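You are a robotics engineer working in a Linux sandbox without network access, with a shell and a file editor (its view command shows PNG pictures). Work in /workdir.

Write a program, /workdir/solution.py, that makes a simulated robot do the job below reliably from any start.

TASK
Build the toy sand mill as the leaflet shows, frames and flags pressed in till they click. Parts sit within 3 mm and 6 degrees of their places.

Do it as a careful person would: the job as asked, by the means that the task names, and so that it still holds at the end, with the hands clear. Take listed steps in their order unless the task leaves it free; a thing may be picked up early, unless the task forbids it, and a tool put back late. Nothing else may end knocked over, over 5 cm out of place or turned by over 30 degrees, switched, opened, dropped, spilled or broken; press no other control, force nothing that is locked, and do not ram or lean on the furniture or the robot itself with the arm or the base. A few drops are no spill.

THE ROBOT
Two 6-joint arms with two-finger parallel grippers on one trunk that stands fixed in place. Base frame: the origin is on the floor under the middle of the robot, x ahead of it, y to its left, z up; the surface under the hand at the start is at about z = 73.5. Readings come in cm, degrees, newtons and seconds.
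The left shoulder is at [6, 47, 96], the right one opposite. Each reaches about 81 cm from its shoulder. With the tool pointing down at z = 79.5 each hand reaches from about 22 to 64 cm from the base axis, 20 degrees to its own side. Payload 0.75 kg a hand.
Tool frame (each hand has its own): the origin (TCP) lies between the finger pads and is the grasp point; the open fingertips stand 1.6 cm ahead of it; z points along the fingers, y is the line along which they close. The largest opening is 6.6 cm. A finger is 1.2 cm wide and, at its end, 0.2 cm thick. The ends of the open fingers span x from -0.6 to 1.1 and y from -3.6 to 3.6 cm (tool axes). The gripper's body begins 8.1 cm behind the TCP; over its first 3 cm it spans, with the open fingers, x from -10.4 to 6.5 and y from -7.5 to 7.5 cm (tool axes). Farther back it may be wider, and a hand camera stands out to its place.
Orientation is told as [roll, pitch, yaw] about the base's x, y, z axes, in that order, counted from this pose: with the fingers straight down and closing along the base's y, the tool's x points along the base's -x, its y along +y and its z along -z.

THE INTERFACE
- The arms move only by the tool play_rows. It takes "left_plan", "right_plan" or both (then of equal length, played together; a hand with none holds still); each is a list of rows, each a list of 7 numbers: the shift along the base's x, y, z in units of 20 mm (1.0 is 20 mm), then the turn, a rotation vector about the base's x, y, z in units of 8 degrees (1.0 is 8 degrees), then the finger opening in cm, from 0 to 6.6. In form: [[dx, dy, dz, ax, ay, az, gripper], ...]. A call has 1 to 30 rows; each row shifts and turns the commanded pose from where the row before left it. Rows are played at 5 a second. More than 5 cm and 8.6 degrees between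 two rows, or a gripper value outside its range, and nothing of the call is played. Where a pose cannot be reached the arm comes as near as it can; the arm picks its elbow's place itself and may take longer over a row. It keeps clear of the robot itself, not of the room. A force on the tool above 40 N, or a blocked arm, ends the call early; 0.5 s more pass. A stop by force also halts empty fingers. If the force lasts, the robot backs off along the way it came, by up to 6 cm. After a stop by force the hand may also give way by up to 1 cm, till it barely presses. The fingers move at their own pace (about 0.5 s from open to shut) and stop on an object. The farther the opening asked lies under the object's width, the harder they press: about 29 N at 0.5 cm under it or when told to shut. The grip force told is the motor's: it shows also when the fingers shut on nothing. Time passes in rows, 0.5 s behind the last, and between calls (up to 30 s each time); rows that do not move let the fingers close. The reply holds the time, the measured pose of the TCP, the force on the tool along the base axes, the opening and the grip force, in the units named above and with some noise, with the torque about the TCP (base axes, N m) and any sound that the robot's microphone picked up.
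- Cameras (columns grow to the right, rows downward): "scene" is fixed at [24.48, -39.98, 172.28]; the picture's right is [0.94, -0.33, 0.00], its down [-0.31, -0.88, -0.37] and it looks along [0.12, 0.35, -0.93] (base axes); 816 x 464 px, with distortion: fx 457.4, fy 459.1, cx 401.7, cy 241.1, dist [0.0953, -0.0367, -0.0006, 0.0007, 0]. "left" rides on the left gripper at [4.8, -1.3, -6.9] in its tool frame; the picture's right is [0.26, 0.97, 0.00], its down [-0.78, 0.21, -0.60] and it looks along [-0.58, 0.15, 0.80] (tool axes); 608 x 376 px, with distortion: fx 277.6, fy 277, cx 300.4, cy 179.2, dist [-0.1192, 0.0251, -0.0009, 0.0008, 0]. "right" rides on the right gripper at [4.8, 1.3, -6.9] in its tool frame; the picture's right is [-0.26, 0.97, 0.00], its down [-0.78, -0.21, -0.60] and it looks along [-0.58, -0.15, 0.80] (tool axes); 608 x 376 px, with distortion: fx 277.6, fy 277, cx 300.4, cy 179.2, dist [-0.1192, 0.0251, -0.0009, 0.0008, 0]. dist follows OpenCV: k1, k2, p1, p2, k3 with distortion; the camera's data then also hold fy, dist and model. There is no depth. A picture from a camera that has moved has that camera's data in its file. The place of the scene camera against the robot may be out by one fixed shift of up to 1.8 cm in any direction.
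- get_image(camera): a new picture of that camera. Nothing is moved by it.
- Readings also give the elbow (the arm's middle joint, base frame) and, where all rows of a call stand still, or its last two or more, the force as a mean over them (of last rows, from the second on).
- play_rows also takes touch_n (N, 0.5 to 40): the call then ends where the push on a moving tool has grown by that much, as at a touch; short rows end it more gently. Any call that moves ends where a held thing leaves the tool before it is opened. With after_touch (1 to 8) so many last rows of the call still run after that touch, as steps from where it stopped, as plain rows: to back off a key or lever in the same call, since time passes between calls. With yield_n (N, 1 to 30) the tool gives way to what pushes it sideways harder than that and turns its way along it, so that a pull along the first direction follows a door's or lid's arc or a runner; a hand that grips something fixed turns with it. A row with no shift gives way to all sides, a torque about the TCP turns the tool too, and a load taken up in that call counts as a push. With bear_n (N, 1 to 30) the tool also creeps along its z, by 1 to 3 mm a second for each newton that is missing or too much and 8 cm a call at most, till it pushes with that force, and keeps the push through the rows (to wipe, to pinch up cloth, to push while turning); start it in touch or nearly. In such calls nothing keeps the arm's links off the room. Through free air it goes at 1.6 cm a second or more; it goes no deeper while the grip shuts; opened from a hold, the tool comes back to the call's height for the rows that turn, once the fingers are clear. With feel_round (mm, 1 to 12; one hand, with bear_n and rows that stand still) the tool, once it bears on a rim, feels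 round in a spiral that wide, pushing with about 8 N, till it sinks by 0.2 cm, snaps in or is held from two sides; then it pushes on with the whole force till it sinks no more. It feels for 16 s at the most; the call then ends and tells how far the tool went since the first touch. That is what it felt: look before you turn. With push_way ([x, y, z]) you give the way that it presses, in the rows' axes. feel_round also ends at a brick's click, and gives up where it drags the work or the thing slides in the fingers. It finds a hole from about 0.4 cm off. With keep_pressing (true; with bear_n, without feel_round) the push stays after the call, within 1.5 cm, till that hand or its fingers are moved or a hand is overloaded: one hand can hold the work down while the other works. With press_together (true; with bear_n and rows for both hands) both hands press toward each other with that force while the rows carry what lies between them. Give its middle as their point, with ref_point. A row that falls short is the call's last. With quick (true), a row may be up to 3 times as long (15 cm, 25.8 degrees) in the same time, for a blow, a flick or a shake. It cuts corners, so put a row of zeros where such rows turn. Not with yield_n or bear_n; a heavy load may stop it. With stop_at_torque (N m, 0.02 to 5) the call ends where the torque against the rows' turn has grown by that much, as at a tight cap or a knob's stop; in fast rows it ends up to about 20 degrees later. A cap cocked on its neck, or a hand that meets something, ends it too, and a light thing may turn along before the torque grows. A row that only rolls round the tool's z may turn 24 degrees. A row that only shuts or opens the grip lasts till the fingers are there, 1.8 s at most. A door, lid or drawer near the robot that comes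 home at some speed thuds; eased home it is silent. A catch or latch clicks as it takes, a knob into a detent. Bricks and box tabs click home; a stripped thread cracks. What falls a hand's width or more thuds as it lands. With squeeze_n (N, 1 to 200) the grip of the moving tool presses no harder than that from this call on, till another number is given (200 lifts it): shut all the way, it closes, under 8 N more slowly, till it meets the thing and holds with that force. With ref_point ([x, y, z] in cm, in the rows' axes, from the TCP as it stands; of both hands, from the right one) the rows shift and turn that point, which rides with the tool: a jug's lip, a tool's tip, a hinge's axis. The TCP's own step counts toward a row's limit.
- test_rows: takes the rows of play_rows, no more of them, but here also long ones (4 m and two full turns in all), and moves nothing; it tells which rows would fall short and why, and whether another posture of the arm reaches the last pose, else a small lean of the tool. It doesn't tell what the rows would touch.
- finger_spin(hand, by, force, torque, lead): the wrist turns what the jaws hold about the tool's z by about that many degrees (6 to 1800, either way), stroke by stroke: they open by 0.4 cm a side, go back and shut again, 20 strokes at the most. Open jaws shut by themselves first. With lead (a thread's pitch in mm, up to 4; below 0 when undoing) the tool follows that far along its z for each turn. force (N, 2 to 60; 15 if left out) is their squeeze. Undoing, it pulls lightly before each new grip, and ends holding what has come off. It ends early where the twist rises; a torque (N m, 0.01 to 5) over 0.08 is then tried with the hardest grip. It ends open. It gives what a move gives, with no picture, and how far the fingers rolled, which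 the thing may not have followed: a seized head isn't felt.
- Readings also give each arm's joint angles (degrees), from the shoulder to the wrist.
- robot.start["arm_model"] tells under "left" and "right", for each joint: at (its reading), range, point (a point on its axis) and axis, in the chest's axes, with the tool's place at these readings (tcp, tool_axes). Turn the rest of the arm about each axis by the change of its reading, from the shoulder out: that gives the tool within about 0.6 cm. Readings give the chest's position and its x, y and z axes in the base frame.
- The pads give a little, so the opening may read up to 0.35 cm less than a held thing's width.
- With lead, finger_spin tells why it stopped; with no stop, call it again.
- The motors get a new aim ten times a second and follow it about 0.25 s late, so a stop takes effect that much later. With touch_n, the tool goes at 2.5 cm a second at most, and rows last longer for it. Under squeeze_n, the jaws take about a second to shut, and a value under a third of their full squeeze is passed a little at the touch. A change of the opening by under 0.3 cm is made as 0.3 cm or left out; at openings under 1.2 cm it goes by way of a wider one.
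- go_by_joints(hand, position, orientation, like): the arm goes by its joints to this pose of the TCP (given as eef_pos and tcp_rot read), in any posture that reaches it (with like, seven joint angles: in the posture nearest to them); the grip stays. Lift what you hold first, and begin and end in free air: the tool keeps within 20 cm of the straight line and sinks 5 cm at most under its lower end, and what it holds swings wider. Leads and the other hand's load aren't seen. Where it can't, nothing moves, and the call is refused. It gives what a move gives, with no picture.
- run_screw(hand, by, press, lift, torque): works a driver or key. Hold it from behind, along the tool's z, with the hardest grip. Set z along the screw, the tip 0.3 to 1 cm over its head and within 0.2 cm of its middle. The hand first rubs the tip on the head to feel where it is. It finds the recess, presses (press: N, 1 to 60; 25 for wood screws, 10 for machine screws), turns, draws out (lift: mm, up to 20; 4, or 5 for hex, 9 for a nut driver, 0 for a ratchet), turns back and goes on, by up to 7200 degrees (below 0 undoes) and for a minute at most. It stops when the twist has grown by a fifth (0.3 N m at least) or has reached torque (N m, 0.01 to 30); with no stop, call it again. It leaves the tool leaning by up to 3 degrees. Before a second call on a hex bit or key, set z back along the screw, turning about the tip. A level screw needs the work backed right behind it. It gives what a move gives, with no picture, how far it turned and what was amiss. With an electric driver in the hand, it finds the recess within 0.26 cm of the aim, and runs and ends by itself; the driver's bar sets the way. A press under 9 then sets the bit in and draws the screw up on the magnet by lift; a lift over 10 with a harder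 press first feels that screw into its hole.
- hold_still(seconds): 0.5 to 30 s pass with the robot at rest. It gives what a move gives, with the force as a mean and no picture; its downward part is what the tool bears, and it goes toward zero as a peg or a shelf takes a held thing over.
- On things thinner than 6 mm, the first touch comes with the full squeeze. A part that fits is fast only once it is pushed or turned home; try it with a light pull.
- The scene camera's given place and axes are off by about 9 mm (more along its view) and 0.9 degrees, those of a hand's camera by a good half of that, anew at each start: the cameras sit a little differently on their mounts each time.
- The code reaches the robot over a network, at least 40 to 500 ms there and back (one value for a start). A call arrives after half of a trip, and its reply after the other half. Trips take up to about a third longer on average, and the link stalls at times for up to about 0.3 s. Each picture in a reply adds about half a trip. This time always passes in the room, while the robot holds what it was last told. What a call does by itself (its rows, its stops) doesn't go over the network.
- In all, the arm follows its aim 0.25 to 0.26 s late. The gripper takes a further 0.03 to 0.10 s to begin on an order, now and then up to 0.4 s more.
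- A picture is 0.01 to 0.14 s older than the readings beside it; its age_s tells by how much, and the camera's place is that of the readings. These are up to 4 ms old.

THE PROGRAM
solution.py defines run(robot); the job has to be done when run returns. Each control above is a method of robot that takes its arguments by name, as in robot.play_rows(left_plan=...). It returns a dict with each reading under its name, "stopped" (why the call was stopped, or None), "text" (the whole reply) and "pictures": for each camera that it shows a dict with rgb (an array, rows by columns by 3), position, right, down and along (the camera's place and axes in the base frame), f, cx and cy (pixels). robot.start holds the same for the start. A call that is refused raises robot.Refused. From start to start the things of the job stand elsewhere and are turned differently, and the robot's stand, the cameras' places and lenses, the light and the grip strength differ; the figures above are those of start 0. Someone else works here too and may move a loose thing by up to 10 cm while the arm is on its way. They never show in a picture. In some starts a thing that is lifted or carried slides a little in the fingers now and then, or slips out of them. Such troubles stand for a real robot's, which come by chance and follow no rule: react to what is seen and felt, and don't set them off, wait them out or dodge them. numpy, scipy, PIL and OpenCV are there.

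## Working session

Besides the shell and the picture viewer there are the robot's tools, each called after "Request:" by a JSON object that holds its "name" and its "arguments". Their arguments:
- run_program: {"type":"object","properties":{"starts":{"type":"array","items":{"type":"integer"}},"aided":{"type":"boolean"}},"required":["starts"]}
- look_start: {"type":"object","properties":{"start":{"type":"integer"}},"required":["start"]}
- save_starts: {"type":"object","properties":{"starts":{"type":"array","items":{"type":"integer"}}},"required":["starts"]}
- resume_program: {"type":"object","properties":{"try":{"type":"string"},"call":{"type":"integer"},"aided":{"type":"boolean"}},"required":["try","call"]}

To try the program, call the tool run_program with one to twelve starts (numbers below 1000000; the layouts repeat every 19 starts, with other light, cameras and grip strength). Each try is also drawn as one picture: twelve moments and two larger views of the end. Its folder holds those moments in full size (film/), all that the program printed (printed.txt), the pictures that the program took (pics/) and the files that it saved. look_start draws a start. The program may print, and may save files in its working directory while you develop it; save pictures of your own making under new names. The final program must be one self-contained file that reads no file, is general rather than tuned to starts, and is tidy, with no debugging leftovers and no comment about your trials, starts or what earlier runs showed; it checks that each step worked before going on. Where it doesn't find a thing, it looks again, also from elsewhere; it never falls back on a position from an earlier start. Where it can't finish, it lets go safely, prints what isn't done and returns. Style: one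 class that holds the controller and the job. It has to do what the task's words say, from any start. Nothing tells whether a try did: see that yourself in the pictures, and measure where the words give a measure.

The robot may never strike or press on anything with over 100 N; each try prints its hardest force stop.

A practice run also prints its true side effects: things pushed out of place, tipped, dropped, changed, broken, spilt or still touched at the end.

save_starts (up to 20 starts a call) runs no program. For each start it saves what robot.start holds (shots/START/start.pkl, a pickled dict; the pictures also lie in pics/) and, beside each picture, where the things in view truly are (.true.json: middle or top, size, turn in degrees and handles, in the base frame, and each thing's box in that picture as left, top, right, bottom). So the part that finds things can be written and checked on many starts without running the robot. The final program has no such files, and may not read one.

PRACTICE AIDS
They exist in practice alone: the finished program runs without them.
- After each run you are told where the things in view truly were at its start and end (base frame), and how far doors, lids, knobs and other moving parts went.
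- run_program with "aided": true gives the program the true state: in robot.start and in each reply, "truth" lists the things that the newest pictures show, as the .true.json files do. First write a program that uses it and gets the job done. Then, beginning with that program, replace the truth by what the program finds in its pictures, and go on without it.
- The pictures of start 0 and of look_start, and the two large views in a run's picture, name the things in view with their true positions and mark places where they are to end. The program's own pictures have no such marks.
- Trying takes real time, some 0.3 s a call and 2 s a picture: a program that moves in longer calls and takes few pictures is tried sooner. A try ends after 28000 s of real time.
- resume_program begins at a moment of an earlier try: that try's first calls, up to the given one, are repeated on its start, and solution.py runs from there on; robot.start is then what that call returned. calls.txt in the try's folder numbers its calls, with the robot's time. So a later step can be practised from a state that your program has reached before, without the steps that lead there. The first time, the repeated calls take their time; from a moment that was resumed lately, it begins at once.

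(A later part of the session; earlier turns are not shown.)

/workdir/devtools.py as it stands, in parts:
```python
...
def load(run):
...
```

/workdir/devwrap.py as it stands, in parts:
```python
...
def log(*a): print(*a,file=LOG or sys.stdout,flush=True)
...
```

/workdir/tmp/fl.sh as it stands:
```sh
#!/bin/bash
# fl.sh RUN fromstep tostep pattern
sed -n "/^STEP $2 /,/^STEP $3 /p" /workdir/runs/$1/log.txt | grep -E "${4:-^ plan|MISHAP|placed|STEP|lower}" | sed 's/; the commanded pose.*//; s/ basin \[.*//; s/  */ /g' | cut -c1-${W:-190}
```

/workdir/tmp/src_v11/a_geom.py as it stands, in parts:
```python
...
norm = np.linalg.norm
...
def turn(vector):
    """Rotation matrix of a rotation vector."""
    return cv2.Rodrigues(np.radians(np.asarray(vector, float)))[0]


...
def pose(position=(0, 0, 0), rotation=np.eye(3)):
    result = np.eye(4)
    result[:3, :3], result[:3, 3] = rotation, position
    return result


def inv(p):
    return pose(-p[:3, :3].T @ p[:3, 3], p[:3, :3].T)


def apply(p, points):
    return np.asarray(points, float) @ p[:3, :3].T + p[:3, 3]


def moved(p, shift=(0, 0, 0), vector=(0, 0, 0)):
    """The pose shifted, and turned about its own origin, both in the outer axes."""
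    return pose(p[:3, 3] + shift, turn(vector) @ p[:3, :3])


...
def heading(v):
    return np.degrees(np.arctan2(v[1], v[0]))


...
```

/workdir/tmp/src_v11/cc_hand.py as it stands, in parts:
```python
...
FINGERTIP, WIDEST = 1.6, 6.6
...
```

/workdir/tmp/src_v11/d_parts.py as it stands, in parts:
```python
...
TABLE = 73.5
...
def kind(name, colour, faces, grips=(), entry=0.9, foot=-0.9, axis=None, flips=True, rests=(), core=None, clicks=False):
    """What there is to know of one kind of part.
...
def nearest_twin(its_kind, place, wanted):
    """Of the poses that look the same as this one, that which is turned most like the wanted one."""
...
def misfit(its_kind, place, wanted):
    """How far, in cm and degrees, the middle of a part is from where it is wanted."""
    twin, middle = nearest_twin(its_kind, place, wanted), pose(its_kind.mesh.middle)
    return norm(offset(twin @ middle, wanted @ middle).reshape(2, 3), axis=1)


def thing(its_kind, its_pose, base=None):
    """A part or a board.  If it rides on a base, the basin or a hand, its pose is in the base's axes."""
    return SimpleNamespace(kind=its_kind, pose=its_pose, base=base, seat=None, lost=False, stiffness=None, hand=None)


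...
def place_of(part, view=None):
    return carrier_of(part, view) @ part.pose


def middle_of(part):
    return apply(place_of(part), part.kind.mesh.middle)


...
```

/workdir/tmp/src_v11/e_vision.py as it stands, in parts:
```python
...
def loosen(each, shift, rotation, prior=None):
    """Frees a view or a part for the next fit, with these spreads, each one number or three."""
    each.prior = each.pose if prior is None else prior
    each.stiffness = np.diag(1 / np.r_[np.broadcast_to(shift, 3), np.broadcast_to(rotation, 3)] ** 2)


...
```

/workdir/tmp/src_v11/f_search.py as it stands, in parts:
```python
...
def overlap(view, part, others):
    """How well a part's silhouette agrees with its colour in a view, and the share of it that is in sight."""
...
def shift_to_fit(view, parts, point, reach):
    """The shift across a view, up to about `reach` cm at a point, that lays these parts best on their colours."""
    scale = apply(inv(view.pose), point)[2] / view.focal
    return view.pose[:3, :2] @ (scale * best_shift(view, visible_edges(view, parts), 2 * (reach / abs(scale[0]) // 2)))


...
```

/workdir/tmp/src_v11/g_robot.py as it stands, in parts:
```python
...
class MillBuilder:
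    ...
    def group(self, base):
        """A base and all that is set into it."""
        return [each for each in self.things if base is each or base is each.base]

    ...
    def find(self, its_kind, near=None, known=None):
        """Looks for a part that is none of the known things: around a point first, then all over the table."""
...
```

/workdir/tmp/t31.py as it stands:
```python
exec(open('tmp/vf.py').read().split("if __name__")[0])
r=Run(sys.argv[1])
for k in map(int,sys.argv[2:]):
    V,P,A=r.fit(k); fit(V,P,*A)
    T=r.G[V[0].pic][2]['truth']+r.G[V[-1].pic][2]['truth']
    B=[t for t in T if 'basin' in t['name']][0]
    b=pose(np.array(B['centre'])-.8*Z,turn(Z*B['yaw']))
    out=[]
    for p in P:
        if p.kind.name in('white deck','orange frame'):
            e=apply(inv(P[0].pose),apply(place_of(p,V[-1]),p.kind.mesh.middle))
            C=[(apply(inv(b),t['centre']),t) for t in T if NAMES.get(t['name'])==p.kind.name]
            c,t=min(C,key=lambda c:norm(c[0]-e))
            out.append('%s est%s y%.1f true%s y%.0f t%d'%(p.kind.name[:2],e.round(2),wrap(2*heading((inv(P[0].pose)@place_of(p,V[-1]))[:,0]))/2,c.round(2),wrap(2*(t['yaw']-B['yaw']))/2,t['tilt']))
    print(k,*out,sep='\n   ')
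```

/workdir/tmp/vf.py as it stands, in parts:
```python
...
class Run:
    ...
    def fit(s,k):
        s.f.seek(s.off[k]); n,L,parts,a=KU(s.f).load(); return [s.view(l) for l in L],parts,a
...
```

View /workdir/tmp/m.png

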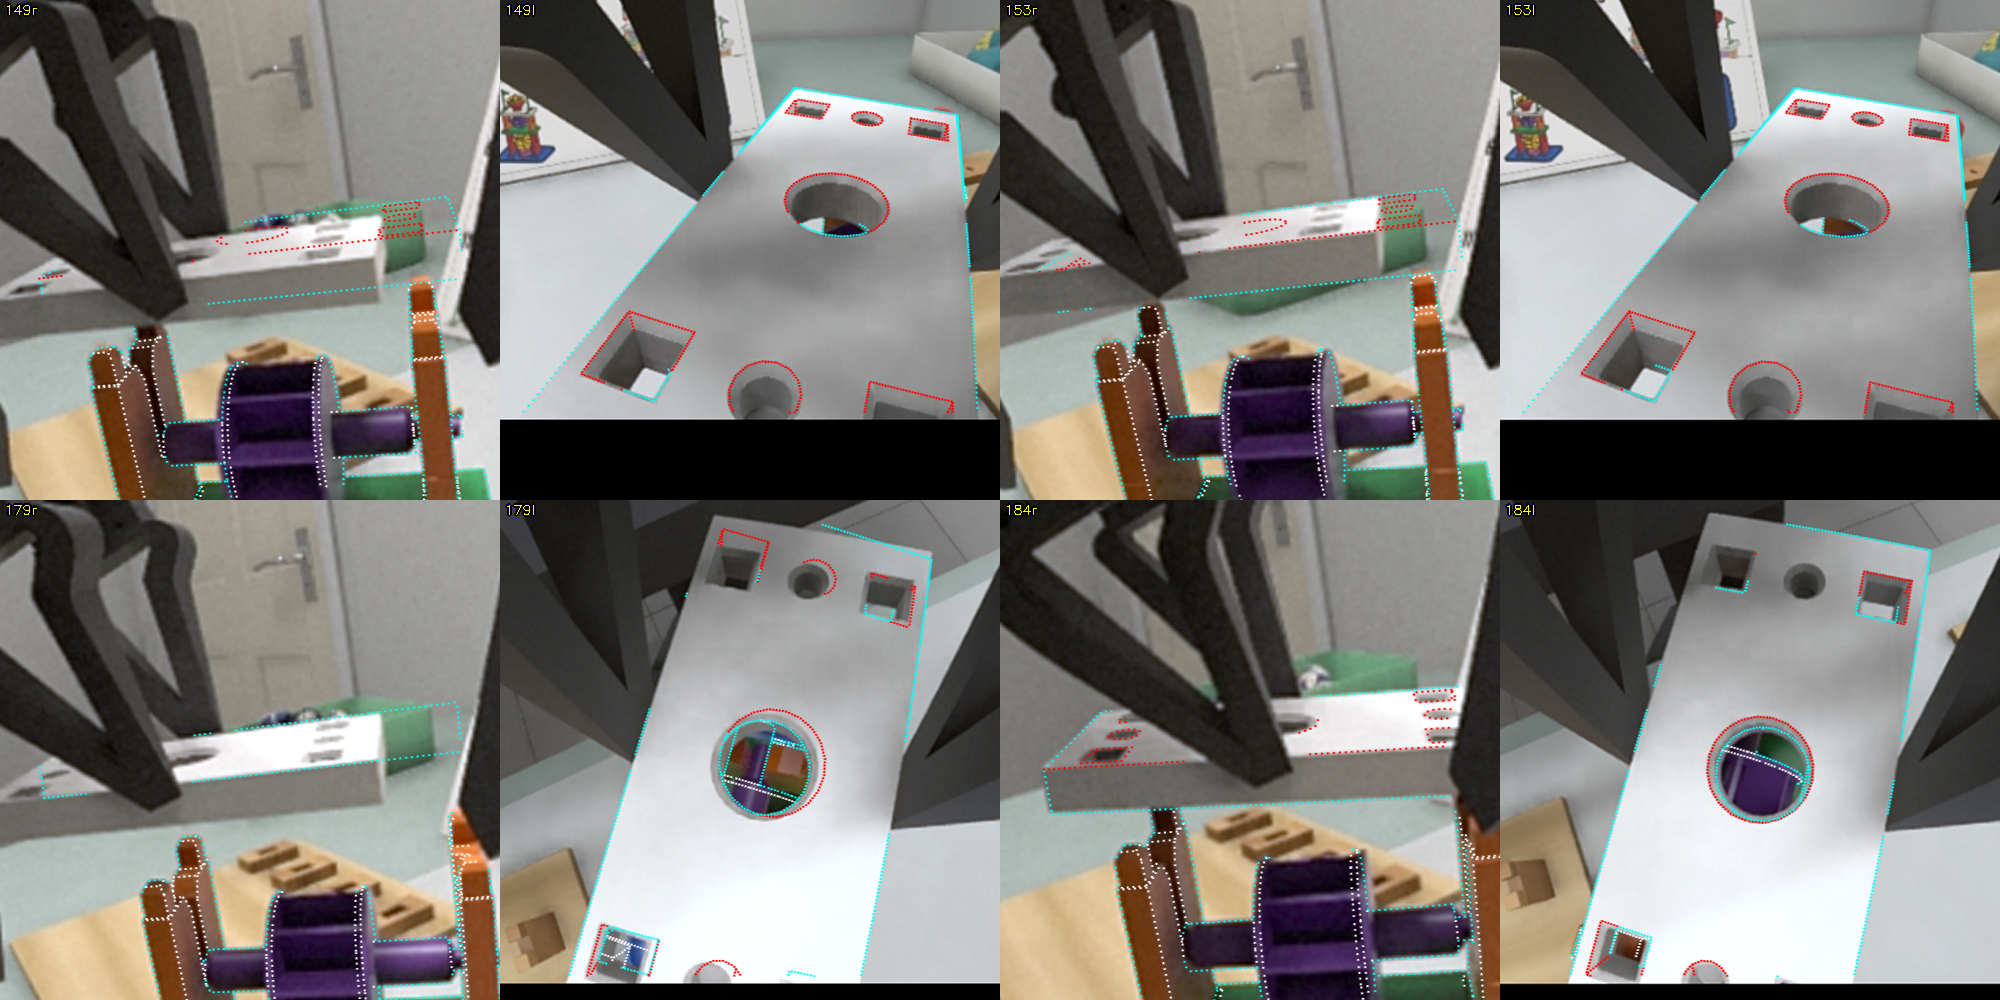

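```bash
cd /workdir && ls runs/*/fits.pkl | cut -d/ -f2 | cut -c1-3 | uniq -c | tr '\n' ';'; cat dev.py | head -60; cat > tmp/t32.py <<'E'
# candidates of fit_held, from the recorded priors and from perturbed ones
exec(open('tmp/vf.py').read().split("if __name__")[0])
import re
rng=np.random.default_rng(0); out=[]
for run in sys.argv[2:]:
    try: r=Run(run)
    except Exception as e: print(run,e); continue
    L=open(r.d+'/log.txt').read().split('\n'); ks=[]
    for i,l in enumerate(L):
        if l.startswith(' picked'):
            j=i-1
            while ' held ' in L[j-1] and 'fit#' in L[j-1]: j-=1
            m=re.match(r'  fit#(\d+)',L[j])
            if m: ks.append(int(m.group(1)))
    for k in ks:
        V,P,A=r.fit(k); part=P[0]; view=V[0]; p0=part.prior
        pads=pose(0.7*FINGERTIP*Z)
        for rep in range(3 if 'deck' in part.kind.name else 1):
            sw=0 if rep==0 else rng.uniform(8,38)*rng.choice([-1,1])
            p=pads@pose(rng.normal(0,.2,3)*(1,.2,1)*(rep>0),turn(sw*Y))@inv(pads)@p0
            C=[]
            for by in (0,-18,18,-36,36):
                f=thing(part.kind,pads@pose(rotation=turn(by*Y))@inv(pads)@p,part.base)
                loosen(f,(0.4,0.15,0.4),8); fit([view],[f],(24,16,10,6,4,3,2))
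                C.append((by,f.score,f.detail,f.support,*overlap(view,f,[]),*misfit(part.kind,f.pose,p0)))
            out.append((run,k,part.kind.name,sw,np.array(C,float)))
pickle.dump(out,open(sys.argv[1],'wb'))
E
R=($(ls -d runs/02[3-8]*/fits.pkl runs/030*/fits.pkl | cut -d/ -f2)); echo ${#R[@]}; H=$((${#R[@]}/2))
(OMP_NUM_THREADS=1 timeout 570 python tmp/t32.py tmp/h0.pkl ${R[@]:0:$H} & OMP_NUM_THREADS=1 timeout 570 python tmp/t32.py tmp/h1.pkl ${R[@]:$H}; wait); ls -la tmp/h?.pkl
```

```text
      3 010;      1 011;      1 012;      1 013;      6 014;      1 015;      4 016;      4 017;      6 018;      8 019;      1 020;      6 021;     12 022;      9 023;     12 024;     12 025;     10 027;     12 028;      1 030;import glob,pickle,json,sys,time,os
for _f in sorted(glob.glob('/workdir/src/*.py')): exec(compile(open(_f).read(),_f,'exec'))
exec(open('/workdir/devtools.py').read())
56
-rw-r--r-- 1 agent agent 221447 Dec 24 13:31 tmp/h0.pkl
-rw-r--r-- 1 agent agent 259196 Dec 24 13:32 tmp/h1.pkl
```

```bash
cd /workdir && cat > tmp/t33.py <<'E'
import pickle,numpy as np,collections
np.set_printoptions(precision=2,suppress=True,linewidth=150)
D=pickle.load(open('tmp/h0.pkl','rb'))+pickle.load(open('tmp/h1.pkl','rb'))
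# cols by,score,detail,support,overlap,insight,shift,rot
def old(n,C):
    m=(0.3+C[:,1])*C[:,4]-abs(C[:,0])/500; e=(C[:,1]>.7)&(m>.6); return m,e
def new(n,C):
    o=C[:,4] if n!='white deck' else 0.8
    m=(0.3+C[:,1])*o-abs(C[:,0])/500; e=(C[:,1]>.7)&(m>.6); return m,e
def new2(n,C):
    o=C[:,4] if n!='white deck' else 0.6+C[:,2]
    m=(0.3+C[:,1])*o-abs(C[:,0])/500; e=(C[:,1]>.7)&(m>.6); return m,e
def new3(n,C):
    o=C[:,4] if n!='white deck' else 0.7
    m=(0.3+C[:,1]+0.7*C[:,2])*o-abs(C[:,0])/500; e=(C[:,1]>.7)&(m>.6); return m,e
for rule in (old,new,new2,new3):
    S=collections.defaultdict(lambda:[0,0,0]); bad=[]
    for run,k,n,sw,C in D:
        m,e=rule(n,C); last=e.argmax() if e.any() else 4
        b=m[:last+1].argmax(); ok=(C[:,6]<0.7)&(C[:,7]<6)
        s=S[n,sw!=0]; s[0]+=1; s[1]+=not ok[b]; s[2]+=not ok.any()
        if not ok[b] and 'deck' in n: bad.append((run,k,n,sw,b,C))
    print(rule.__name__,{k[0][:7]+'*'*int(k[1]):tuple(map(int,v)) for k,v in S.items()})
for x in bad[:12]: print(*x[:5]); print(x[5])
for n in sorted({d[2] for d in D}):
    A=np.array([d[4][new3(n,d[4])[0].argmax()] for d in D if d[2]==n and d[3]==0]); print(n,'score',np.percentile(A[:,1],[0,3,10,50]),'detail',np.percentile(A[:,2],[0,3,10,50]))
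E
python tmp/t33.py
```

```text
old {'basin': (56, 0, 0), 'cup': (62, 0, 0), 'red fra': (142, 1, 0), 'yellow ': (58, 0, 0), 'green d': (62, 0, 0), 'green d*': (124, 0, 0), 'orange ': (137, 4, 4), 'purple ': (59, 1, 0), 'white d': (72, 2, 0), 'white d*': (144, 3, 0), 'flag': (258, 27, 24), 'funnel': (55, 1, 0), 'sieve': (59, 5, 4)}
new {'basin': (56, 0, 0), 'cup': (62, 0, 0), 'red fra': (142, 1, 0), 'yellow ': (58, 0, 0), 'green d': (62, 0, 0), 'green d*': (124, 0, 0), 'orange ': (137, 4, 4), 'purple ': (59, 1, 0), 'white d': (72, 0, 0), 'white d*': (144, 0, 0), 'flag': (258, 27, 24), 'funnel': (55, 1, 0), 'sieve': (59, 5, 4)}
new2 {'basin': (56, 0, 0), 'cup': (62, 0, 0), 'red fra': (142, 1, 0), 'yellow ': (58, 0, 0), 'green d': (62, 0, 0), 'green d*': (124, 0, 0), 'orange ': (137, 4, 4), 'purple ': (59, 1, 0), 'white d': (72, 0, 0), 'white d*': (144, 0, 0), 'flag': (258, 27, 24), 'funnel': (55, 1, 0), 'sieve': (59, 5, 4)}
new3 {'basin': (56, 0, 0), 'cup': (62, 0, 0), 'red fra': (142, 0, 0), 'yellow ': (58, 0, 0), 'green d': (62, 0, 0), 'green d*': (124, 0, 0), 'orange ': (137, 4, 4), 'purple ': (59, 1, 0), 'white d': (72, 0, 0), 'white d*': (144, 0, 0), 'flag': (258, 26, 24), 'funnel': (55, 0, 0), 'sieve': (59, 5, 4)}
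basin score [0.69 0.81 0.9  1.  ] detail [0.96 1.02 1.2  1.48]
cup score [0.82 0.87 0.93 0.98] detail [0.22 0.26 0.33 0.54]
flag score [0.02 0.67 0.82 0.94] detail [-0.24 -0.03  0.03  0.14]
funnel score [0.56 0.69 0.76 0.88] detail [0.02 0.18 0.36 0.55]
green deck score [0.78 0.79 0.8  0.82] detail [0.21 0.24 0.32 0.45]
orange frame score [0.63 0.72 0.78 0.85] detail [-0.03  0.04  0.1   0.23]
purple wheel score [0.64 0.65 0.69 0.75] detail [-0.03  0.06  0.13  0.19]
red frame score [0.34 0.72 0.78 0.85] detail [-0.15 -0.06 -0.01  0.14]
sieve score [0.76 0.81 0.91 0.99] detail [0.38 0.51 0.58 0.89]
white deck score [0.63 0.72 0.76 0.86] detail [0.12 0.16 0.23 0.34]
yellow wheel score [0.55 0.61 0.65 0.79] detail [0.1  0.14 0.19 0.29]
```

```bash
cd /workdir && cat > tmp/t34.py <<'E'
# fit_site with a nudged base
exec(open('tmp/vf.py').read().split("if __name__")[0])
import re
rng=np.random.default_rng(0); out=[]
def site2(views, base, group, part, mode):
    point, free, finds = middle_of(part), (*views, *group, part), []
    shifts = [shift_to_fit(view, group, point, reach) for view, reach in zip(views[::-1], (1.4, 2.2 if mode==0 else 3))]
    for view in views[:-1]:
        view.pose = moved(view.pose, -shifts[1])
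    starts = [each.pose for each in free]
    B=[0*Z]+[shifts[0]]*int(norm(shifts[0])>0.25)
    if len(views)>1 and mode and norm(shifts[1])>0.6:
        ray=middle_of(group[-1])-views[0].pose[:3,3]
        B.append(shifts[1] if mode==1 else shifts[1]-ray*shifts[1][2]/ray[2])
    for by in B:
        for each, start in zip(free, starts):
            each.pose = moved(start, by * any(each is other for other in (*views[:-1], base)))
        for view in views[:-1]:
            loosen(view, 0.4, 0.7)
        for each in group:
            if each.seat is not None:
                play = 0.08 + 0.02 * each.seat[2, 3] * (part.kind.axis is Z)
                loosen(each, (play, play, 0.04), 0.7, nearest_twin(each.kind, each.seat, each.pose))
        level = pose((*base.pose[:2, 3], TABLE), turn(heading(base.pose[:, 0]) * Z))
        loosen(base, (0.5, 0.5, 0.35), (0.6, 0.6, 4), level)
        loosen(part, 0.3, 5)
        fit(views, group + [part], (12, 7, 4, 3, 2, 1.5), 3.0)
        merit = sum(view.support * (1 + 0.7 * view.detail / max(view.score, 0.1)) for view in views)
        finds.append((merit, [(each.pose, each.score,each.support) for each in free]))
    for each, result in zip(free, max(finds, key=lambda find: find[0])[1]):
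        each.pose, each.score, each.support = result
    return norm(shifts[-1]),len(B)
for run in sys.argv[2:]:
    r=Run(run)
    L=open(r.d+'/log.txt').read().split('\n'); ks=[]
    for i,l in enumerate(L):
        if ' held ' in l and '| base' in l and L[i-1].startswith('  travel'): ks.append(int(re.match(r'  fit#(\d+)',l).group(1)))
    for k in ks:
        V,P,A=r.fit(k)
        if P[0].kind.name!='basin' or ('deck' not in P[-1].kind.name and rng.random()>0.25): continue
        s0=[p.pose for p in P]; a=rng.uniform(0,360); d=rng.uniform(1,2.6); far=rng.uniform(5,9); res=[]
        for mode,dd in ((0,0),(1,0),(2,0),(0,d),(1,d),(2,d),(2,far)):
            for p,s in zip(P,s0): p.pose=s
            for v in V: v.pose=v.first
            P[0].pose=moved(P[0].pose,dd*turn(a*Z)@X,Z*dd*1.5)
            sh=site2(V,P[0],P[:-1],P[-1],mode)
            rel=apply(inv(P[0].pose),apply(place_of(P[-1],V[-1]),P[-1].kind.foot))
            res.append([*rel,*sh,P[0].score,P[-1].score,V[0].score,V[-1].score,np.mean([p.score for p in P[:-1]]),max(p.score for p in P[:-1])])
        out.append((run,k,P[-1].kind.name,d,len(V),np.array(res)))
    pickle.dump(out,open(sys.argv[1],'wb'))
E
R=($(ls -d runs/02[5-8]*/fits.pkl | cut -d/ -f2)); echo ${#R[@]}; H=$((${#R[@]}/2))
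(OMP_NUM_THREADS=1 timeout 570 python tmp/t34.py tmp/h0.pkl ${R[@]:0:$H} & OMP_NUM_THREADS=1 timeout 570 python tmp/t34.py tmp/h1.pkl ${R[@]:$H}; wait)
cat > tmp/t35.py <<'E'
import pickle,numpy as np
np.set_printoptions(precision=2,suppress=True,linewidth=150)
D=pickle.load(open('tmp/h0.pkl','rb'))+pickle.load(open('tmp/h1.pkl','rb'))
for n in sorted({d[2] for d in D}):
    A=np.array([d[5] for d in D if d[2]==n]); E=np.linalg.norm(A[:,:,:3]-A[:,:1,:3],axis=2)
    print(n,len(A),'wrong',(E>0.3).sum(0),'helper shift',np.percentile(A[:,0,3],[50,90,100]),'hyp',A[:,:3,4].mean(0))
    print('    ok: base',A[:,0,5].min().round(2),'part',A[:,0,6].min().round(2),'mean',A[:,0,9].min().round(2),'| far: base',A[:,6,5].max().round(2),'own',A[:,6,8].max().round(2),'mean',A[:,6,9].max().round(2))
print('single',sum(d[4]==1 for d in D))
E
python tmp/t35.py
```

```text
34
cup 5 wrong [0 0 0 2 0 0 5] helper shift [0.   0.43 0.52] hyp [1.4 1.4 1.4]
    ok: base 0.96 part 0.83 mean 0.96 | far: base 0.77 own 0.94 mean 0.77
flag 17 wrong [ 0  0  0  6  3  2 17] helper shift [0.22 0.34 0.43] hyp [1.06 1.06 1.06]
    ok: base 0.56 part 0.83 mean 0.5 | far: base 0.59 own 0.94 mean 0.44
funnel 7 wrong [0 0 0 2 1 2 7] helper shift [0.32 0.44 0.53] hyp [1. 1. 1.]
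    ok: base 0.69 part 0.9 mean 0.64 | far: base 0.19 own 0.68 mean 0.23
green deck 32 wrong [ 0  0  0 14  1  1 32] helper shift [0.18 0.39 0.52] hyp [1.09 1.09 1.09]
    ok: base 0.93 part 0.77 mean 0.64 | far: base 0.36 own 0.94 mean 0.37
orange frame 20 wrong [ 0  0  0  6  0  0 19] helper shift [0.36 0.55 1.03] hyp [1.  1.1 1.1]
    ok: base 0.9 part 0.69 mean 0.62 | far: base 0.46 own 0.88 mean 0.32
purple wheel 7 wrong [0 0 0 0 0 0 7] helper shift [0.24 0.49 0.53] hyp [1. 1. 1.]
    ok: base 0.93 part 0.74 mean 0.53 | far: base 0.58 own 0.5 mean 0.37
red frame 18 wrong [ 0  0  0  4  2  2 18] helper shift [0.34 0.53 0.63] hyp [1.06 1.17 1.17]
    ok: base 0.92 part 0.84 mean 0.74 | far: base 0.41 own 0.79 mean 0.24
sieve 3 wrong [0 0 0 0 0 0 3] helper shift [0.27 0.43 0.47] hyp [1. 1. 1.]
    ok: base 0.76 part 0.85 mean 0.56 | far: base 0.22 own 0.39 mean 0.47
white deck 29 wrong [ 0  2  2 22  8 11 29] helper shift [0.18 0.35 0.85] hyp [1.31 1.38 1.38]
    ok: base 0.5 part 0.62 mean 0.44 | far: base 0.67 own 0.77 mean 0.23
yellow wheel 4 wrong [0 0 0 0 0 0 4] helper shift [0.23 0.25 0.25] hyp [1. 1. 1.]
    ok: base 0.93 part 0.68 mean 0.79 | far: base 0.21 own 0.51 mean 0.39
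single 0
```

```bash
cd /workdir && cat >> tmp/t35.py <<'E'
for d in D:
    A=d[5]; E=np.linalg.norm(A[:,:3]-A[0,:3],axis=1)
    if E[1]>0.3 or E[4]>0.3: print(d[:3],'d%.1f'%d[3],E[[1,3,4,5]],'\n    ',A[0],'\n    ',A[1 if E[1]>.3 else 4])
E
python tmp/t35.py | sed -n '/single/,$p'
```

```text
single 0
('025_start64', 91, 'white deck') d2.3 [0.   1.18 0.82 0.01] 
     [-0.89  1.37 19.82  0.15  1.    0.97  0.74  0.69  0.76  0.62  0.97] 
     [-0.74  0.58 19.97  0.98  3.    0.79  0.73  0.68  0.75  0.61  0.91]
('025_start67', 101, 'white deck') d2.5 [0.   1.68 0.69 0.83] 
     [-1.08  0.86 19.96  0.34  1.    0.96  0.79  0.64  0.87  0.63  0.96] 
     [-1.06  1.54 19.84  2.8   3.    0.5   0.78  0.54  0.65  0.47  0.81]
('025_start73', 118, 'flag') d2.4 [0.   0.66 0.66 0.6 ] 
     [ 5.46 -0.94 20.    0.22  1.    0.75  0.87  0.83  0.77  0.57  0.98] 
     [ 5.68 -1.55 20.14  1.36  3.    0.49  0.79  0.81  0.27  0.45  0.98]
('027_start62', 22, 'red frame') d2.6 [0.   1.24 1.24 1.24] 
     [2.9  1.39 4.09 0.15 1.   0.98 0.85 0.9  0.89 0.84 0.98] 
     [1.68 1.51 3.89 0.54 1.   0.59 0.81 0.63 0.74 0.47 0.59]
('027_start62', 100, 'white deck') d1.1 [1.6  1.98 1.98 1.98] 
     [-0.75  0.21 20.2   0.65  2.    0.91  0.68  0.61  0.79  0.57  0.91] 
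     [-1.83  1.36 19.95  0.65  3.    0.87  0.75  0.65  0.75  0.55  0.92]
('027_start62', 112, 'white deck') d1.0 [0.38 0.4  0.41 0.4 ] 
     [-0.1  -0.69 17.65  0.85  2.    0.97  0.74  0.8   0.65  0.68  0.97] 
     [-0.48 -0.66 17.7   0.85  3.    0.97  0.76  0.81  0.69  0.7   0.97]
('028_start119', 112, 'white deck') d1.8 [0.   2.18 0.61 0.03] 
     [-0.79  1.45 19.73  0.15  2.    0.84  0.73  0.65  0.77  0.62  0.85] 
     [-0.69  0.86 19.86  0.77  3.    0.85  0.72  0.66  0.77  0.63  0.88]
('028_start120', 94, 'white deck') d2.5 [0.   1.33 2.08 2.08] 
     [-1.21  1.29 19.61  0.35  1.    0.97  0.64  0.69  0.68  0.66  0.97] 
     [-2.98  1.71 20.61  2.84  3.    0.78  0.6   0.5   0.55  0.42  0.78]
('028_start120', 113, 'flag') d2.4 [0.   2.47 1.72 0.06] 
     [ 5.38 -0.97 20.34  0.25  1.    0.75  0.86  0.77  0.73  0.51  0.94] 
     [ 5.98 -2.58 20.24  1.61  3.    0.35  0.82  0.77  0.16  0.37  0.92]
('028_start122', 35, 'red frame') d2.3 [0.   0.   0.46 0.01] 
     [-5.09  1.22  3.88  0.5   1.    0.98  0.91  0.95  0.94  0.91  0.98] 
     [-5.12  1.68  3.81  3.15  3.    0.72  0.91  0.9   0.56  0.61  0.72]
('028_start124', 144, 'flag') d1.9 [0.  1.4 1.4 1.4] 
     [-2.55 -0.88 19.82  0.15  1.    0.92  0.88  0.89  0.81  0.82  1.  ] 
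     [-3.85 -0.88 19.29  1.5   3.    0.91  0.77  0.83  0.74  0.78  0.99]
('028_start125', 60, 'green deck') d1.8 [0.   0.66 0.66 0.02] 
     [-1.21  1.2  12.67  0.18  1.    0.97  0.83  0.78  0.73  0.65  0.97] 
     [-0.56  1.22 12.64  1.24  3.    0.97  0.8   0.75  0.7   0.62  0.97]
('028_start125', 102, 'white deck') d2.0 [0.  1.1 1.1 1.1] 
     [-1.01  1.29 19.53  0.18  1.    0.87  0.72  0.69  0.67  0.62  0.87] 
     [-1.11  1.43 20.61  1.5   3.    0.96  0.68  0.66  0.63  0.6   0.96]
('028_start125', 144, 'funnel') d2.1 [0.   1.95 1.95 1.95] 
     [ 0.85 -3.48 22.59  0.53  1.    0.69  0.97  0.79  0.9   0.67  0.96] 
     [ 2.08 -1.97 22.69  1.56  3.    0.3   0.79  0.73  0.63  0.63  0.98]
('028_start127', 93, 'white deck') d2.2 [0.   1.51 0.5  1.95] 
     [-0.89  1.6  19.84  0.34  1.    0.65  0.73  0.76  0.7   0.44  0.84] 
     [-0.4   1.56 19.94  2.56  3.    0.67  0.72  0.73  0.67  0.41  0.81]
```

```bash
cd /workdir && python tmp/t31.py 027_start62 100 101 112 113| grep -v ' or '; W=150 tmp/fl.sh 027_start62 8 9 'plan|MISHAP|base|lower|placed|travel' | head -40; S=450 C=4 PAD=60 python tmp/vf.py 027_start62 100 112 028_start125 102 028_start127 93
```

```text
100
   wh est[-1.35  1.23 20.6 ] y-0.8 true[-1.84  1.84 20.4 ] y-1 t1
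101
   wh est[-0.75  0.2  20.8 ] y-1.2 true[-1.84  1.84 20.4 ] y-1 t1
112
   wh est[-0.1  -0.69 18.25] y0.7 true[-0.49 -0.49 18.3 ] y0 t0
113
   wh est[-0.21 -0.64 18.98] y0.7 true[-0.49 -0.49 18.3 ] y0 t0
 plan [418 t566 cpu121] white deck [35.25 18.59 74.87] left [35.3 18.8 76.2] yaw-94 tilt25 roll-0 w 5.2 direct
 travel [419 t570 cpu122] l [32.1 22.2 87. ] yaw-64 tilt-0 roll0 q [ 44. 11. 114. 0. 55. -21.] err 0.2 0.4
 travel [421 t573 cpu123] l [35.6 19.5 80.7] yaw-95 tilt25 roll-0 q [ 32. 21. 119. 41. 35. -96.] err 0.1 0.3
MISHAP [434 t590 cpu123] DROP4
 travel [437 t598 cpu124] l [28.7 20.4 99.6] yaw-45 tilt-10 roll0 q [49. 6. 95. 1. 88. 4.] err 0.2 0.5
 travel [439 t601 cpu124] l [26.9 11. 98.1] yaw25 tilt-0 roll0 q [60. 12. 89. 0. 79. 85.] err 0.2 0.3
 travel [441 t608 cpu127] l [35.4 22.8 86.5] yaw-105 tilt-0 roll0 q [ 40. 15. 110. -0. 55. -64.] err 0.1 0.3
 plan [442 t608 cpu129] white deck [34.99 17.52 74.99] left [35. 17.7 76.3] yaw-94 tilt25 roll0 w 5.2 direct
 travel [443 t612 cpu130] l [31.8 21.1 87.1] yaw-64 tilt-0 roll0 q [ 45. 12. 113. -0. 55. -18.] err 0.3 0.3
 travel [445 t615 cpu131] l [35. 18.6 80.9] yaw-94 tilt25 roll0 q [ 34. 21. 119. 42. 34. -94.] err 0.3 0.2
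 travel [458 t633 cpu132] l [35.1 -8.3 95.4] yaw-46 tilt24 roll0 q [65. 43. 47. -8. 68. 20.] err 0.3 0.4
 travel [459 t636 cpu132] r [ 31.1 -19.6 96.2] yaw75 tilt40 roll0 q [ 34. -10. 130. 45. 37. -72.] err 0.1 0.5
 fit#100 white deck held s0.71 n265 [ 0.01 0. -0. 0.09 -0.08 0.04] | base s0.87 [ 0.07 -0.43 -0.37 -0.2 -0.04 0.47] | views [0.62 0.78]
 fit#101 white deck held s0.68 n257 [ 0.01 0. -0. 0.1 -0.08 0.03] | base s0.91 [ 0.28 -0.02 -0.02 -0.13 -0.14 0.85] | views [0.61 0.79]
 fit#102 white deck held s0.68 n228 [-0. -0. 0. 0.02 0.01 -0. ] | base s0.96 [ 0.38 -0.73 0.99 0.18 0.13 -0.09] | views [0.6 0.78]
 fit#103 white deck held s0.64 n216 [-0. -0. 0. 0.03 0.02 -0.01] | base s0.88 [-0.08 -0.14 0.81 -0.05 -0.04 -0.19] | views [0.57 0.78]
 lower [475 t652 cpu135] True [-0.19 0.11 -0.05]
 fit#104 white deck held s0.68 n233 [-0. -0. -0. 0.11 0.04 -0.1 ] | base s0.92 [ 0.48 -0.13 -0.1 0.15 0.06 0.04] | views [0.54 0.86]
 fit#105 white deck held s0.83 n274 [-0. 0. -0. -0.01 0.01 -0.03] | base s0.92 [ 0.04 -0.25 0.18 -0.08 0.49 0.38] | views [0.63 0.9 ]
 fit#106 white deck s0.83 n263 [-0.02 -0.06 0.07 0.11 0.8 -0.11] | base s0.89 [ 0.09 0.1 -0.04 0.29 -0.18 0.24] | views [0.67 0.8 ]
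 fit#107 white deck s0.41 n129 [-0.07 0.15 -0.01 0.43 0.99 0.37] | base s0.76 [ 0.11 0.01 0.14 0.16 -0.35 0.34] | views [0.66 0.16]
 placed [486 t665 cpu138] white deck [1.12 0.3 ] [ 0.34 0.33 17.61] [ 0.2 0.2 -179.9] TRUE [-0.57 0.42 18.1 ] y0 t0
MISHAP [486 t665 cpu138] redo
 plan [486 t665 cpu139] white deck [ 34.68 -10.34 91.71] right [ 34.4 -10.1 93. ] yaw135 tilt-5 roll-0 w 5.2 direct
 travel [488 t674 cpu139] r [ 34.8 -13.7 101.1] yaw105 tilt-0 roll0 q [ 49. 16. 78. 0. 86. -56.] err 0.1 0.4
 travel [490 t676 cpu139] r [ 33.8 -10.8 97.7] yaw135 tilt-6 roll0 q [ 55. 21. 78. -6. 83. -79.] err 0.1 0.4
 travel [500 t685 cpu140] r [ 34. -10.7 93.2] yaw135 tilt-5 roll0 q [ 55. 23. 83. -5. 75. -79.] err 0.1 0.2
 travel [501 t689 cpu140] l [38.7 0.1 96.4] yaw-120 tilt40 roll0 q [ 43. 38. 59. 40. 76. -85.] err 0.1 0.4
 fit#112 white deck held s0.74 n261 [ 0.01 0.01 -0.02 -0.32 0.14 0.02] | base s0.97 [ 0.52 -0.4 0.33 -0.25 -0.2 -0.6 ] | views [0.8 0.65]
 fit#113 white deck held s0.60 n207 [ 0.01 0.01 -0.02 -0.22 0.16 0.03] | base s0.97 [ 0.14 -0.13 -0.14 -0.09 0.16 -0.62] | views [0.68 0.65]
 lower [508 t696 cpu141] False [-0.38 0.3 -0.11]
 fit#114 white deck held s0.73 n252 [-0. 0. -0.01 -0.14 -0.22 -0.03] | base s0.97 [ 0.21 -0.17 -0.08 0.46 0.11 -0.23] | views [0.78 0.67]
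 fit#115 white deck held s0.73 n252 [-0. 0. -0.01 -0.15 -0.22 -0.03] | base s0.97 [-0.02 0.05 0.1 0.45 0.1 -0.24] | views [0.78 0.68]
 lower [517 t704 cpu143] True [ 0.12 -0.11 0.03]
 fit#116 white deck held s0.80 n284 [-0. -0.01 0.01 0.25 -0.04 -0.02] | base s0.99 [ 0.03 0.02 0.05 0.32 -0.41 0.03] | views [0.75 0.78]
 fit#117 white deck s0.82 n285 [ 0.02 -0.12 -0.01 -1.05 -0.11 -0.12] | base s0.87 [ 0.08 -0.15 -0.03 -0.2 -0.03 -0.11] | views [0.76 0.73]
 placed [524 t710 cpu145] white deck [0.09 0.86] [ 0.01 -0.07 16.66] [ 0.5 -1.4 -179.9] TRUE [ 0.07 -0.07 17.2 ] y0 t0
100 white deck 0.71 [34.76 -8.4  93.42] [  0.4  -0.2 133.6]
112 white deck 0.74 [ 34.1  -11.07  91.48] [  0.1   0.3 135.3]
102 white deck 0.72 [35.6   3.08 93.23] [  0.2  -0.7 137.2]
93 white deck 0.73 [36.08  2.45 93.23] [ -0.2   1.  -45.3]
```

View /workdir/tmp/m.png

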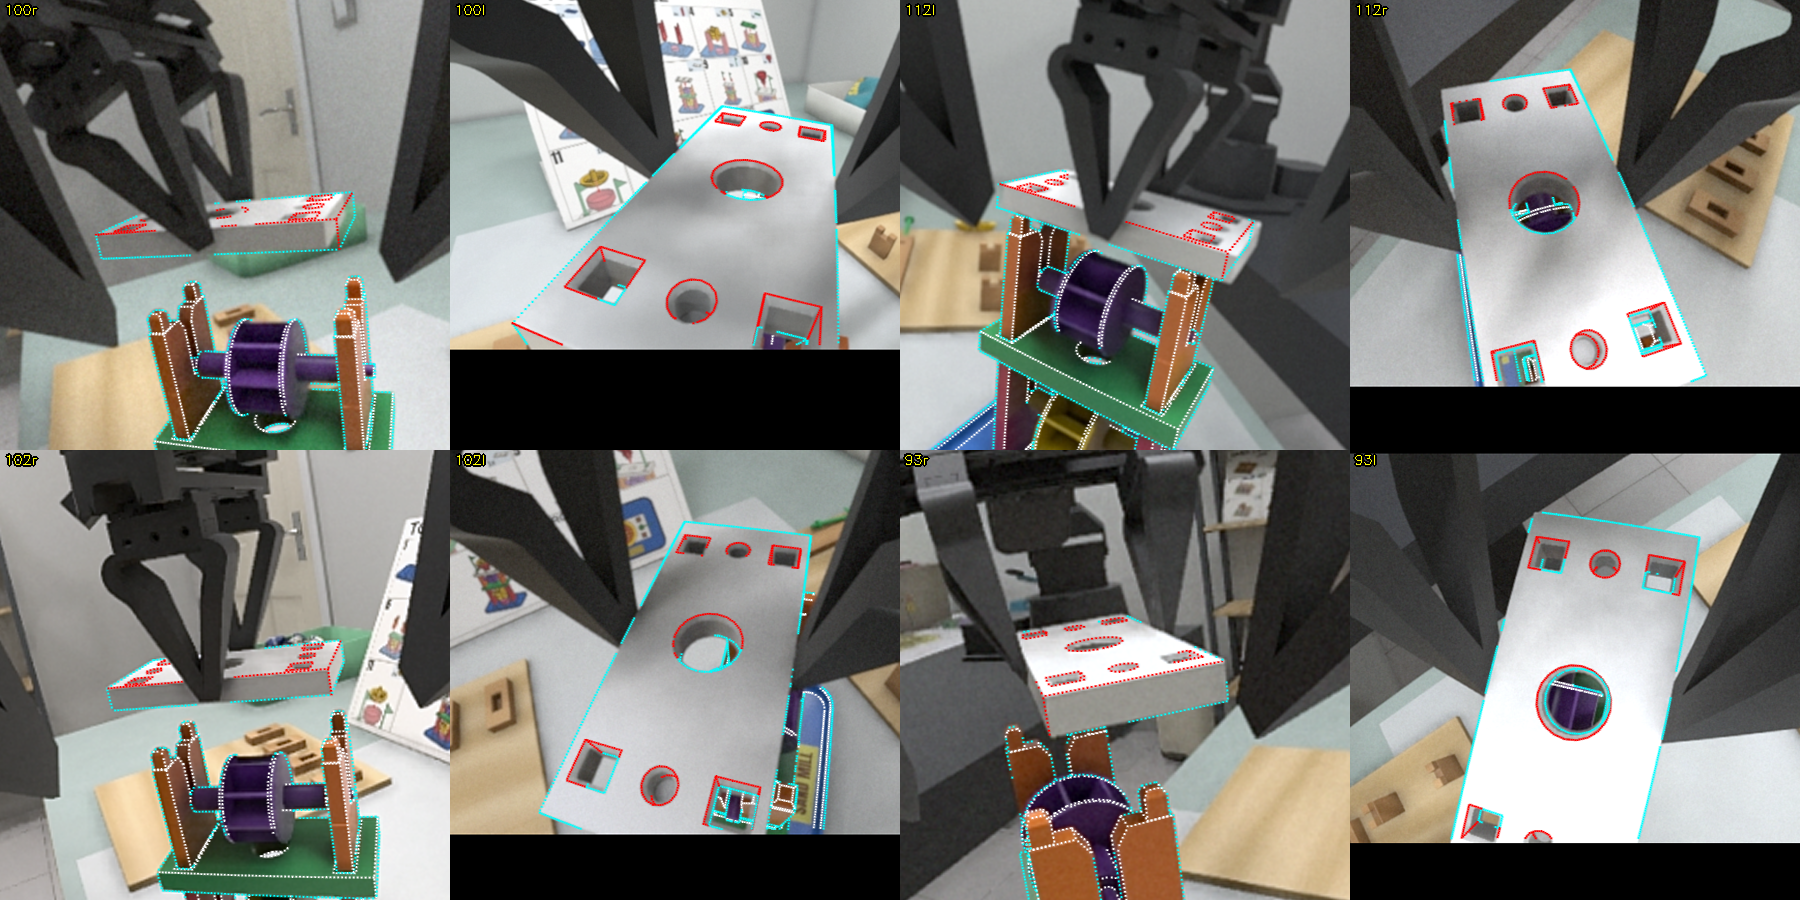

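```bash
cd /workdir && grep -n -A32 '^def deck' src/d_parts.py | cut -c1-140; grep -n -B1 -A12 '^def grip' src/d_parts.py; sed -n 139,222p src/e_vision.py; for r in runs/02[3-8]*/log.txt; do awk '/^ plan/{w=($0~/deck/); if(w){n=$5; m=0; match($0,/tilt-?[0-9]+/); t=substr($0,RSTART+4,RLENGTH-4); d=($0~/direct/)}} w&&/lower.*False/{m++} w&&/^ placed/&&d{print n,t,m; w=0}' $r; done | awk '{k=$1" "int(($2+45)/10)*10-40; n[k]++; m[k]+=$3; a[k]+=($3>0)} END{for(k in n) print k,n[k],a[k],m[k]}' | sort -k1,1 -k2,2n
```

```text
50:def deck_faces(sockets):
51-    holes = [slot_hole(0.53, 0.53, 1.2, 0, x, y) for x in (-SPAN, SPAN) for y in (-PEG, PEG)]
52-    holes.append(round_hole(1.05, 1.2, 0, count=20))
53-    return block(rectangle(5.6, 2.6, 0), rectangle(5.6, 2.6, 1.2), holes, sockets)
54-
55-
56-def wheel_faces(radius):
57-    faces = lathe([(0.3, -4.9), (0.3, -3.6), (0.65, -3.6), (0.65, 3.6), (0.3, 3.6), (0.3, 4.9)], 14)
58-    for z in (-1.3, 1.15):
59-        faces += lathe([(radius, z), (radius, z + 0.15)])
60-    return placed(faces, Z_TO_X)
61-
62-
63-def funnel_faces():
64-    return lathe([(0.76, -1.1), (0.85, -0.9), (0.85, 0), (1.4, 0), (1.4, 0.4), (0.87, 0.4), (2.9, 2.7), (2.9, 4.0),
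65-                  (2.65, 4.0), (2.65, 2.8), (0.62, 0.5)])
66-
67-
68-def sieve_faces():
69-    faces = lathe([(2.37, -0.8), (2.5, 0), (2.9, 0), (2.9, 0.3), (2.18, 0.3), (2.15, -0.7)])
70-    return faces + lathe([(0.6, -0.7), (0.6, 1.82), (0.52, 1.9)], 16)
71-
72-
73-def flag_faces():
74-    faces = lathe([(0.22, -0.9), (0.29, -0.75), (0.29, 0), (0.63, 0), (0.63, 0.3), (0.29, 0.3), (0.29, 7.53)], 14)
75-    return faces + placed(plate(np.array([(0.29, 5.46), (2.54, 6.44), (0.29, 7.35)]), PENNANT / 2), turn(90 * X))
76-
77-
78-def frame_board_faces():
79-    faces = box(*BOARD_HALF, 0, BOARD)
80-    for x, y, z in FRAME_STANDS:
81-        faces += box(2.5, 1.2, BOARD, z, x, y, [slot_hole(1.04, 0.53, z, 1.05, x, y)])
82-    return faces
--
129:def deck_kind(colour, sockets):
130-    grips = [grip((x, 0, 0.75), 0, tilt, 0.45, 5.2, abs(x)) for tilt in range(-40, 41, 5) for x in (0, -1.5, 1.5)]
131-    return kind(colour + " deck", colour, deck_faces(sockets), grips, foot=0, rests=[180 * X, 90 * X])
132-
133-
134-def wheel_kind(colour, radius, entry):
135-    grips = [grip((radius / 2 + 0.5) * Z, 90, 0, radius / 2 - 0.55, 2.6)]
136-    core = placed(lathe([(radius - 0.1, -1.15), (radius - 0.1, 1.15)]), Z_TO_X)
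137-    return kind(colour + " wheel", colour, wheel_faces(radius), grips, entry, 0, X, rests=[12 * radius * Y], core=core)
138-
139-
140-def flag_grips():
141-    """Grips on the pole, to stand a flag up, and grips on the pennant, whose flat sides fix how it is turned."""
142-    across = [side + roll for side in (90, 270) for roll in range(-30, 31, 15)]
143-    on_pole = [grip(height * Z, yaw, sign * tilt, 0.25, 0.6, height / 3 + 3 * (sign < 0 and tilt < 70), False)
144-               for height, yaw, tilt, sign in product((1.6, 4.2), across, (49, 60, 75, 90, 105, 120), (-1, 1))]
145-    return on_pole + [grip((1.3, 0, 6.4), yaw, tilt, 0.4, PENNANT, cost) for yaw, tilt, cost in (
146-        (180, 0, 3), (180, 10, 1), (180, 20, 0), (180, 30, 0), (0, 0, 3), (0, -10, 3))]
147-
148-
149-TILTS = range(-40, 41, 10)
150-KINDS = {each.name: each for each in (
151-    kind("frame board", "wood", frame_board_faces(), flips=False),
152-    kind("wheel board", "wood", wheel_board_faces(), flips=False),
153-    kind("basin", "blue", basin_faces(), entry=1.0, foot=0, grips=[
154-        grip((x, 0, 1.2), yaw, tilt, 0.45, width, width / 10) for x in (-SPAN, SPAN)
155-        for yaw, width in ((0, 5.2), (180, 5.2), (90, 2.2), (-90, 2.2)) for tilt in TILTS]),
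156-    kind("cup", "pink", lathe([(1.78, 0), (2.1, 1.8), (1.86, 1.8), (1.62, 0.32)]), entry=0.5, foot=0, axis=Z,
157-         rests=[180 * X, 80 * X], grips=[grip(1.6 * Z, 0, tilt, 0.7, 4.2) for tilt in TILTS]),
158-    frame_kind("red", 8.0, 3.9),
159-    frame_kind("orange", 5.8, 2.6),
160-    deck_kind("green", [slot_hole(0.53, 1.04, 1.2, 0.2, x) for x in (-SPAN, SPAN)]),
161-    deck_kind("white", [round_hole(0.44, 1.2, 0.2, x) for x in (-SPAN, SPAN)]),
94-
95:def grip(point, yaw, tilt, depth, width, cost=0.0, final=True):
96-    """A way to hold a part: the pads close on `point`, which lies `depth` behind the fingertips.
97-
98-    With no yaw they close along the part's y, and a tilt lowers the hand's camera.
99-    A grip that is not final serves to stand a fallen part up, but not to set it into the mill.
100-    """
101-    tool = pose(point, attitude(yaw, tilt)) @ pose((-0.3, 0, depth - FINGERTIP))
102-    return SimpleNamespace(tool=tool, width=width, cost=cost + min((tilt / 35) ** 2, 3), final=final)
103-
104-
105-def kind(name, colour, faces, grips=(), entry=0.9, foot=-0.9, axis=None, flips=True, rests=(), core=None, clicks=False):
106-    """What there is to know of one kind of part.
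107-
def visible_edges(view, parts, spacing=4.0):
    """For each part, points on the edges that the camera sees, in the part's own axes."""
    relatives = [inv(view.pose) @ place_of(part, view) for part in parts]
    screens = [screen_of(part.kind.mesh, relative) for part, relative in zip(parts, relatives)]
    cores = [screen_of(part.kind.core, relative) for part, relative in zip(parts, relatives) if part.kind.core]
    found = []
    for part, relative, screen in zip(parts, relatives, screens):
        shape = part.kind.mesh
        first, second = screen.front[shape.first], screen.front[shape.second]
        edges = np.flatnonzero((first != second) & shape.convex | first & second & shape.sharp)
        start = np.where(first[edges, None], shape.start[edges], shape.end[edges])
        run = np.where(first[edges, None], shape.end[edges], shape.start[edges]) - start
        ends = project(view, apply(relative, np.array([start, start + run])))
        length = np.minimum(norm(ends[1] - ends[0], axis=1), 600) + 1e-9
        total = np.cumsum(length)
        marks = np.arange(spacing / 2, length.sum() - 1e-6, spacing)
        index = np.searchsorted(total, marks)
        points = start[index] + run[index] * (1 - (total[index] - marks) / length[index])[:, None]
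        along, rim = unit(run[index]), (first != second)[edges][index]
        seen = apply(relative, points)
        pixels = project(view, seen)
        keep = np.flatnonzero((seen[:, 2] > 2) & in_picture(view, pixels) & (sample(view.unsure, pixels) < 0.5))
        for other in screens + cores + view.screens:
            keep = keep[~behind(other, seen[keep])]
        points, along, rim, seen = points[keep], along[keep], rim[keep], seen[keep]
        beside = 30 * (seen + unit(np.cross(seen, along @ relative[:3, :3].T)) * seen[:, 2:] * 2.5 / view.focal[0])
        outline = rim.copy()
        for other, cover in zip(parts, screens):
            if other.kind.colour in ALIKE.get(part.kind.colour, (part.kind.colour,)):
                outline[outline] = ~behind(cover, beside[outline])
        if part.kind.core:
            outline[outline] = ~behind(screen_of(part.kind.core, relative), beside[outline])
        found.append(SimpleNamespace(part=part, points=points, along=along, rim=rim, outline=outline))
    return found


def edge_pixels(view, part, points, along):
    """Pixels of edge points and the edges' outward normals in the picture."""
    relative = inv(view.pose) @ place_of(part, view)
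    pixels = project(view, apply(relative, points))
    tangent = unit(project(view, apply(relative, points + 0.01 * along)) - pixels)
    return pixels, np.c_[-tangent[:, 1], tangent[:, 0]]


def best_peak(response, steps, reach, liking=1.0):
    """Place and height of each row's best local maximum, nearer ones preferred."""
    left, middle, right = response[:, :-2], response[:, 1:-1], response[:, 2:]
    steps = steps[1:-1]
    merit = ((middle >= left) & (middle > right)) * (liking * response)[:, 1:-1] * np.exp(-0.7 * (steps / reach) ** 2)
    rows, best = np.arange(len(merit)), merit.argmax(1)
    a, b, c = left[rows, best], middle[rows, best], right[rows, best]
    fraction = np.clip(0.5 * (a - c) / np.minimum(a - 2 * b + c, -1e-9), -0.5, 0.5)
    return steps[best] + fraction * (steps[1] - steps[0]), np.where(merit[rows, best] > 0, b, 0)


def colour_steps(view, colour, pixels, normals, reach):
    """Distance along each normal to where the part's colour ends, with a weight."""
    steps = np.arange(-reach - 3.0, reach + 4.0)
    line = pixels[:, None] + normals[:, None] * steps[:, None]
    mask = sample(colour_mask(view, colour), line)
    beyond = np.maximum(mask, sample(view.unsure, line))
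    response = 0.6 * (mask[:, 1:-3] - beyond[:, 3:-1]) + 0.4 * (mask[:, :-4] - beyond[:, 4:])
    distance, height = best_peak(response, steps[2:-2], reach)
    return distance, soft(height - 0.4, 0.4)


def sharp_steps(view, colour, pixels, normals, rim, outline, reach):
    """Distance along each normal to the nearest clear edge on the part's colour, with a weight.

    The cup's pale rim is clearer on its inner side, so for its outline an edge with pink beyond it counts less.
    """
    steps = np.arange(-reach - 1.0, reach + 1.1, 0.5)
    line = pixels[:, None] + normals[:, None] * steps[:, None]
    tangents = np.c_[normals[:, 1], -normals[:, 0]][:, None]
    colours = sum(sample(view.image, line + k * tangents) for k in (-1.2, 0, 1.2)) / 3
    colours = cv2.GaussianBlur(colours, (5, 1), 0.9, borderType=cv2.BORDER_REPLICATE)
    mask = colour_mask(view, colour)
    goes_on = sample(mask, line[:, 1:-1] + 2 * normals[:, None]) * outline[:, None] * (colour == "pink")
    distance, height = best_peak(norm(colours[:, 2:] - colours[:, :-2], axis=2), steps[1:-1], reach, 1 - 0.6 * goes_on)
    inner, outer = (pixels + normals * (distance[:, None] + k) for k in (-2.0, 2.0))
    belongs = np.maximum(sample(mask, inner), sample(mask, outer) * ~rim)
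    return distance, soft(belongs - 0.35, 0.4) * soft(height - 0.055, 0.07) * np.where(rim, 1.0, 0.6)


green -20 3 0 0
green -10 5 0 0
green 0 18 0 0
green 10 22 0 0
green 20 7 0 0
white -30 2 0 0
white -20 1 0 0
white 0 8 1 1
white 10 24 0 0
white 20 16 0 0
white 30 2 0 0
```

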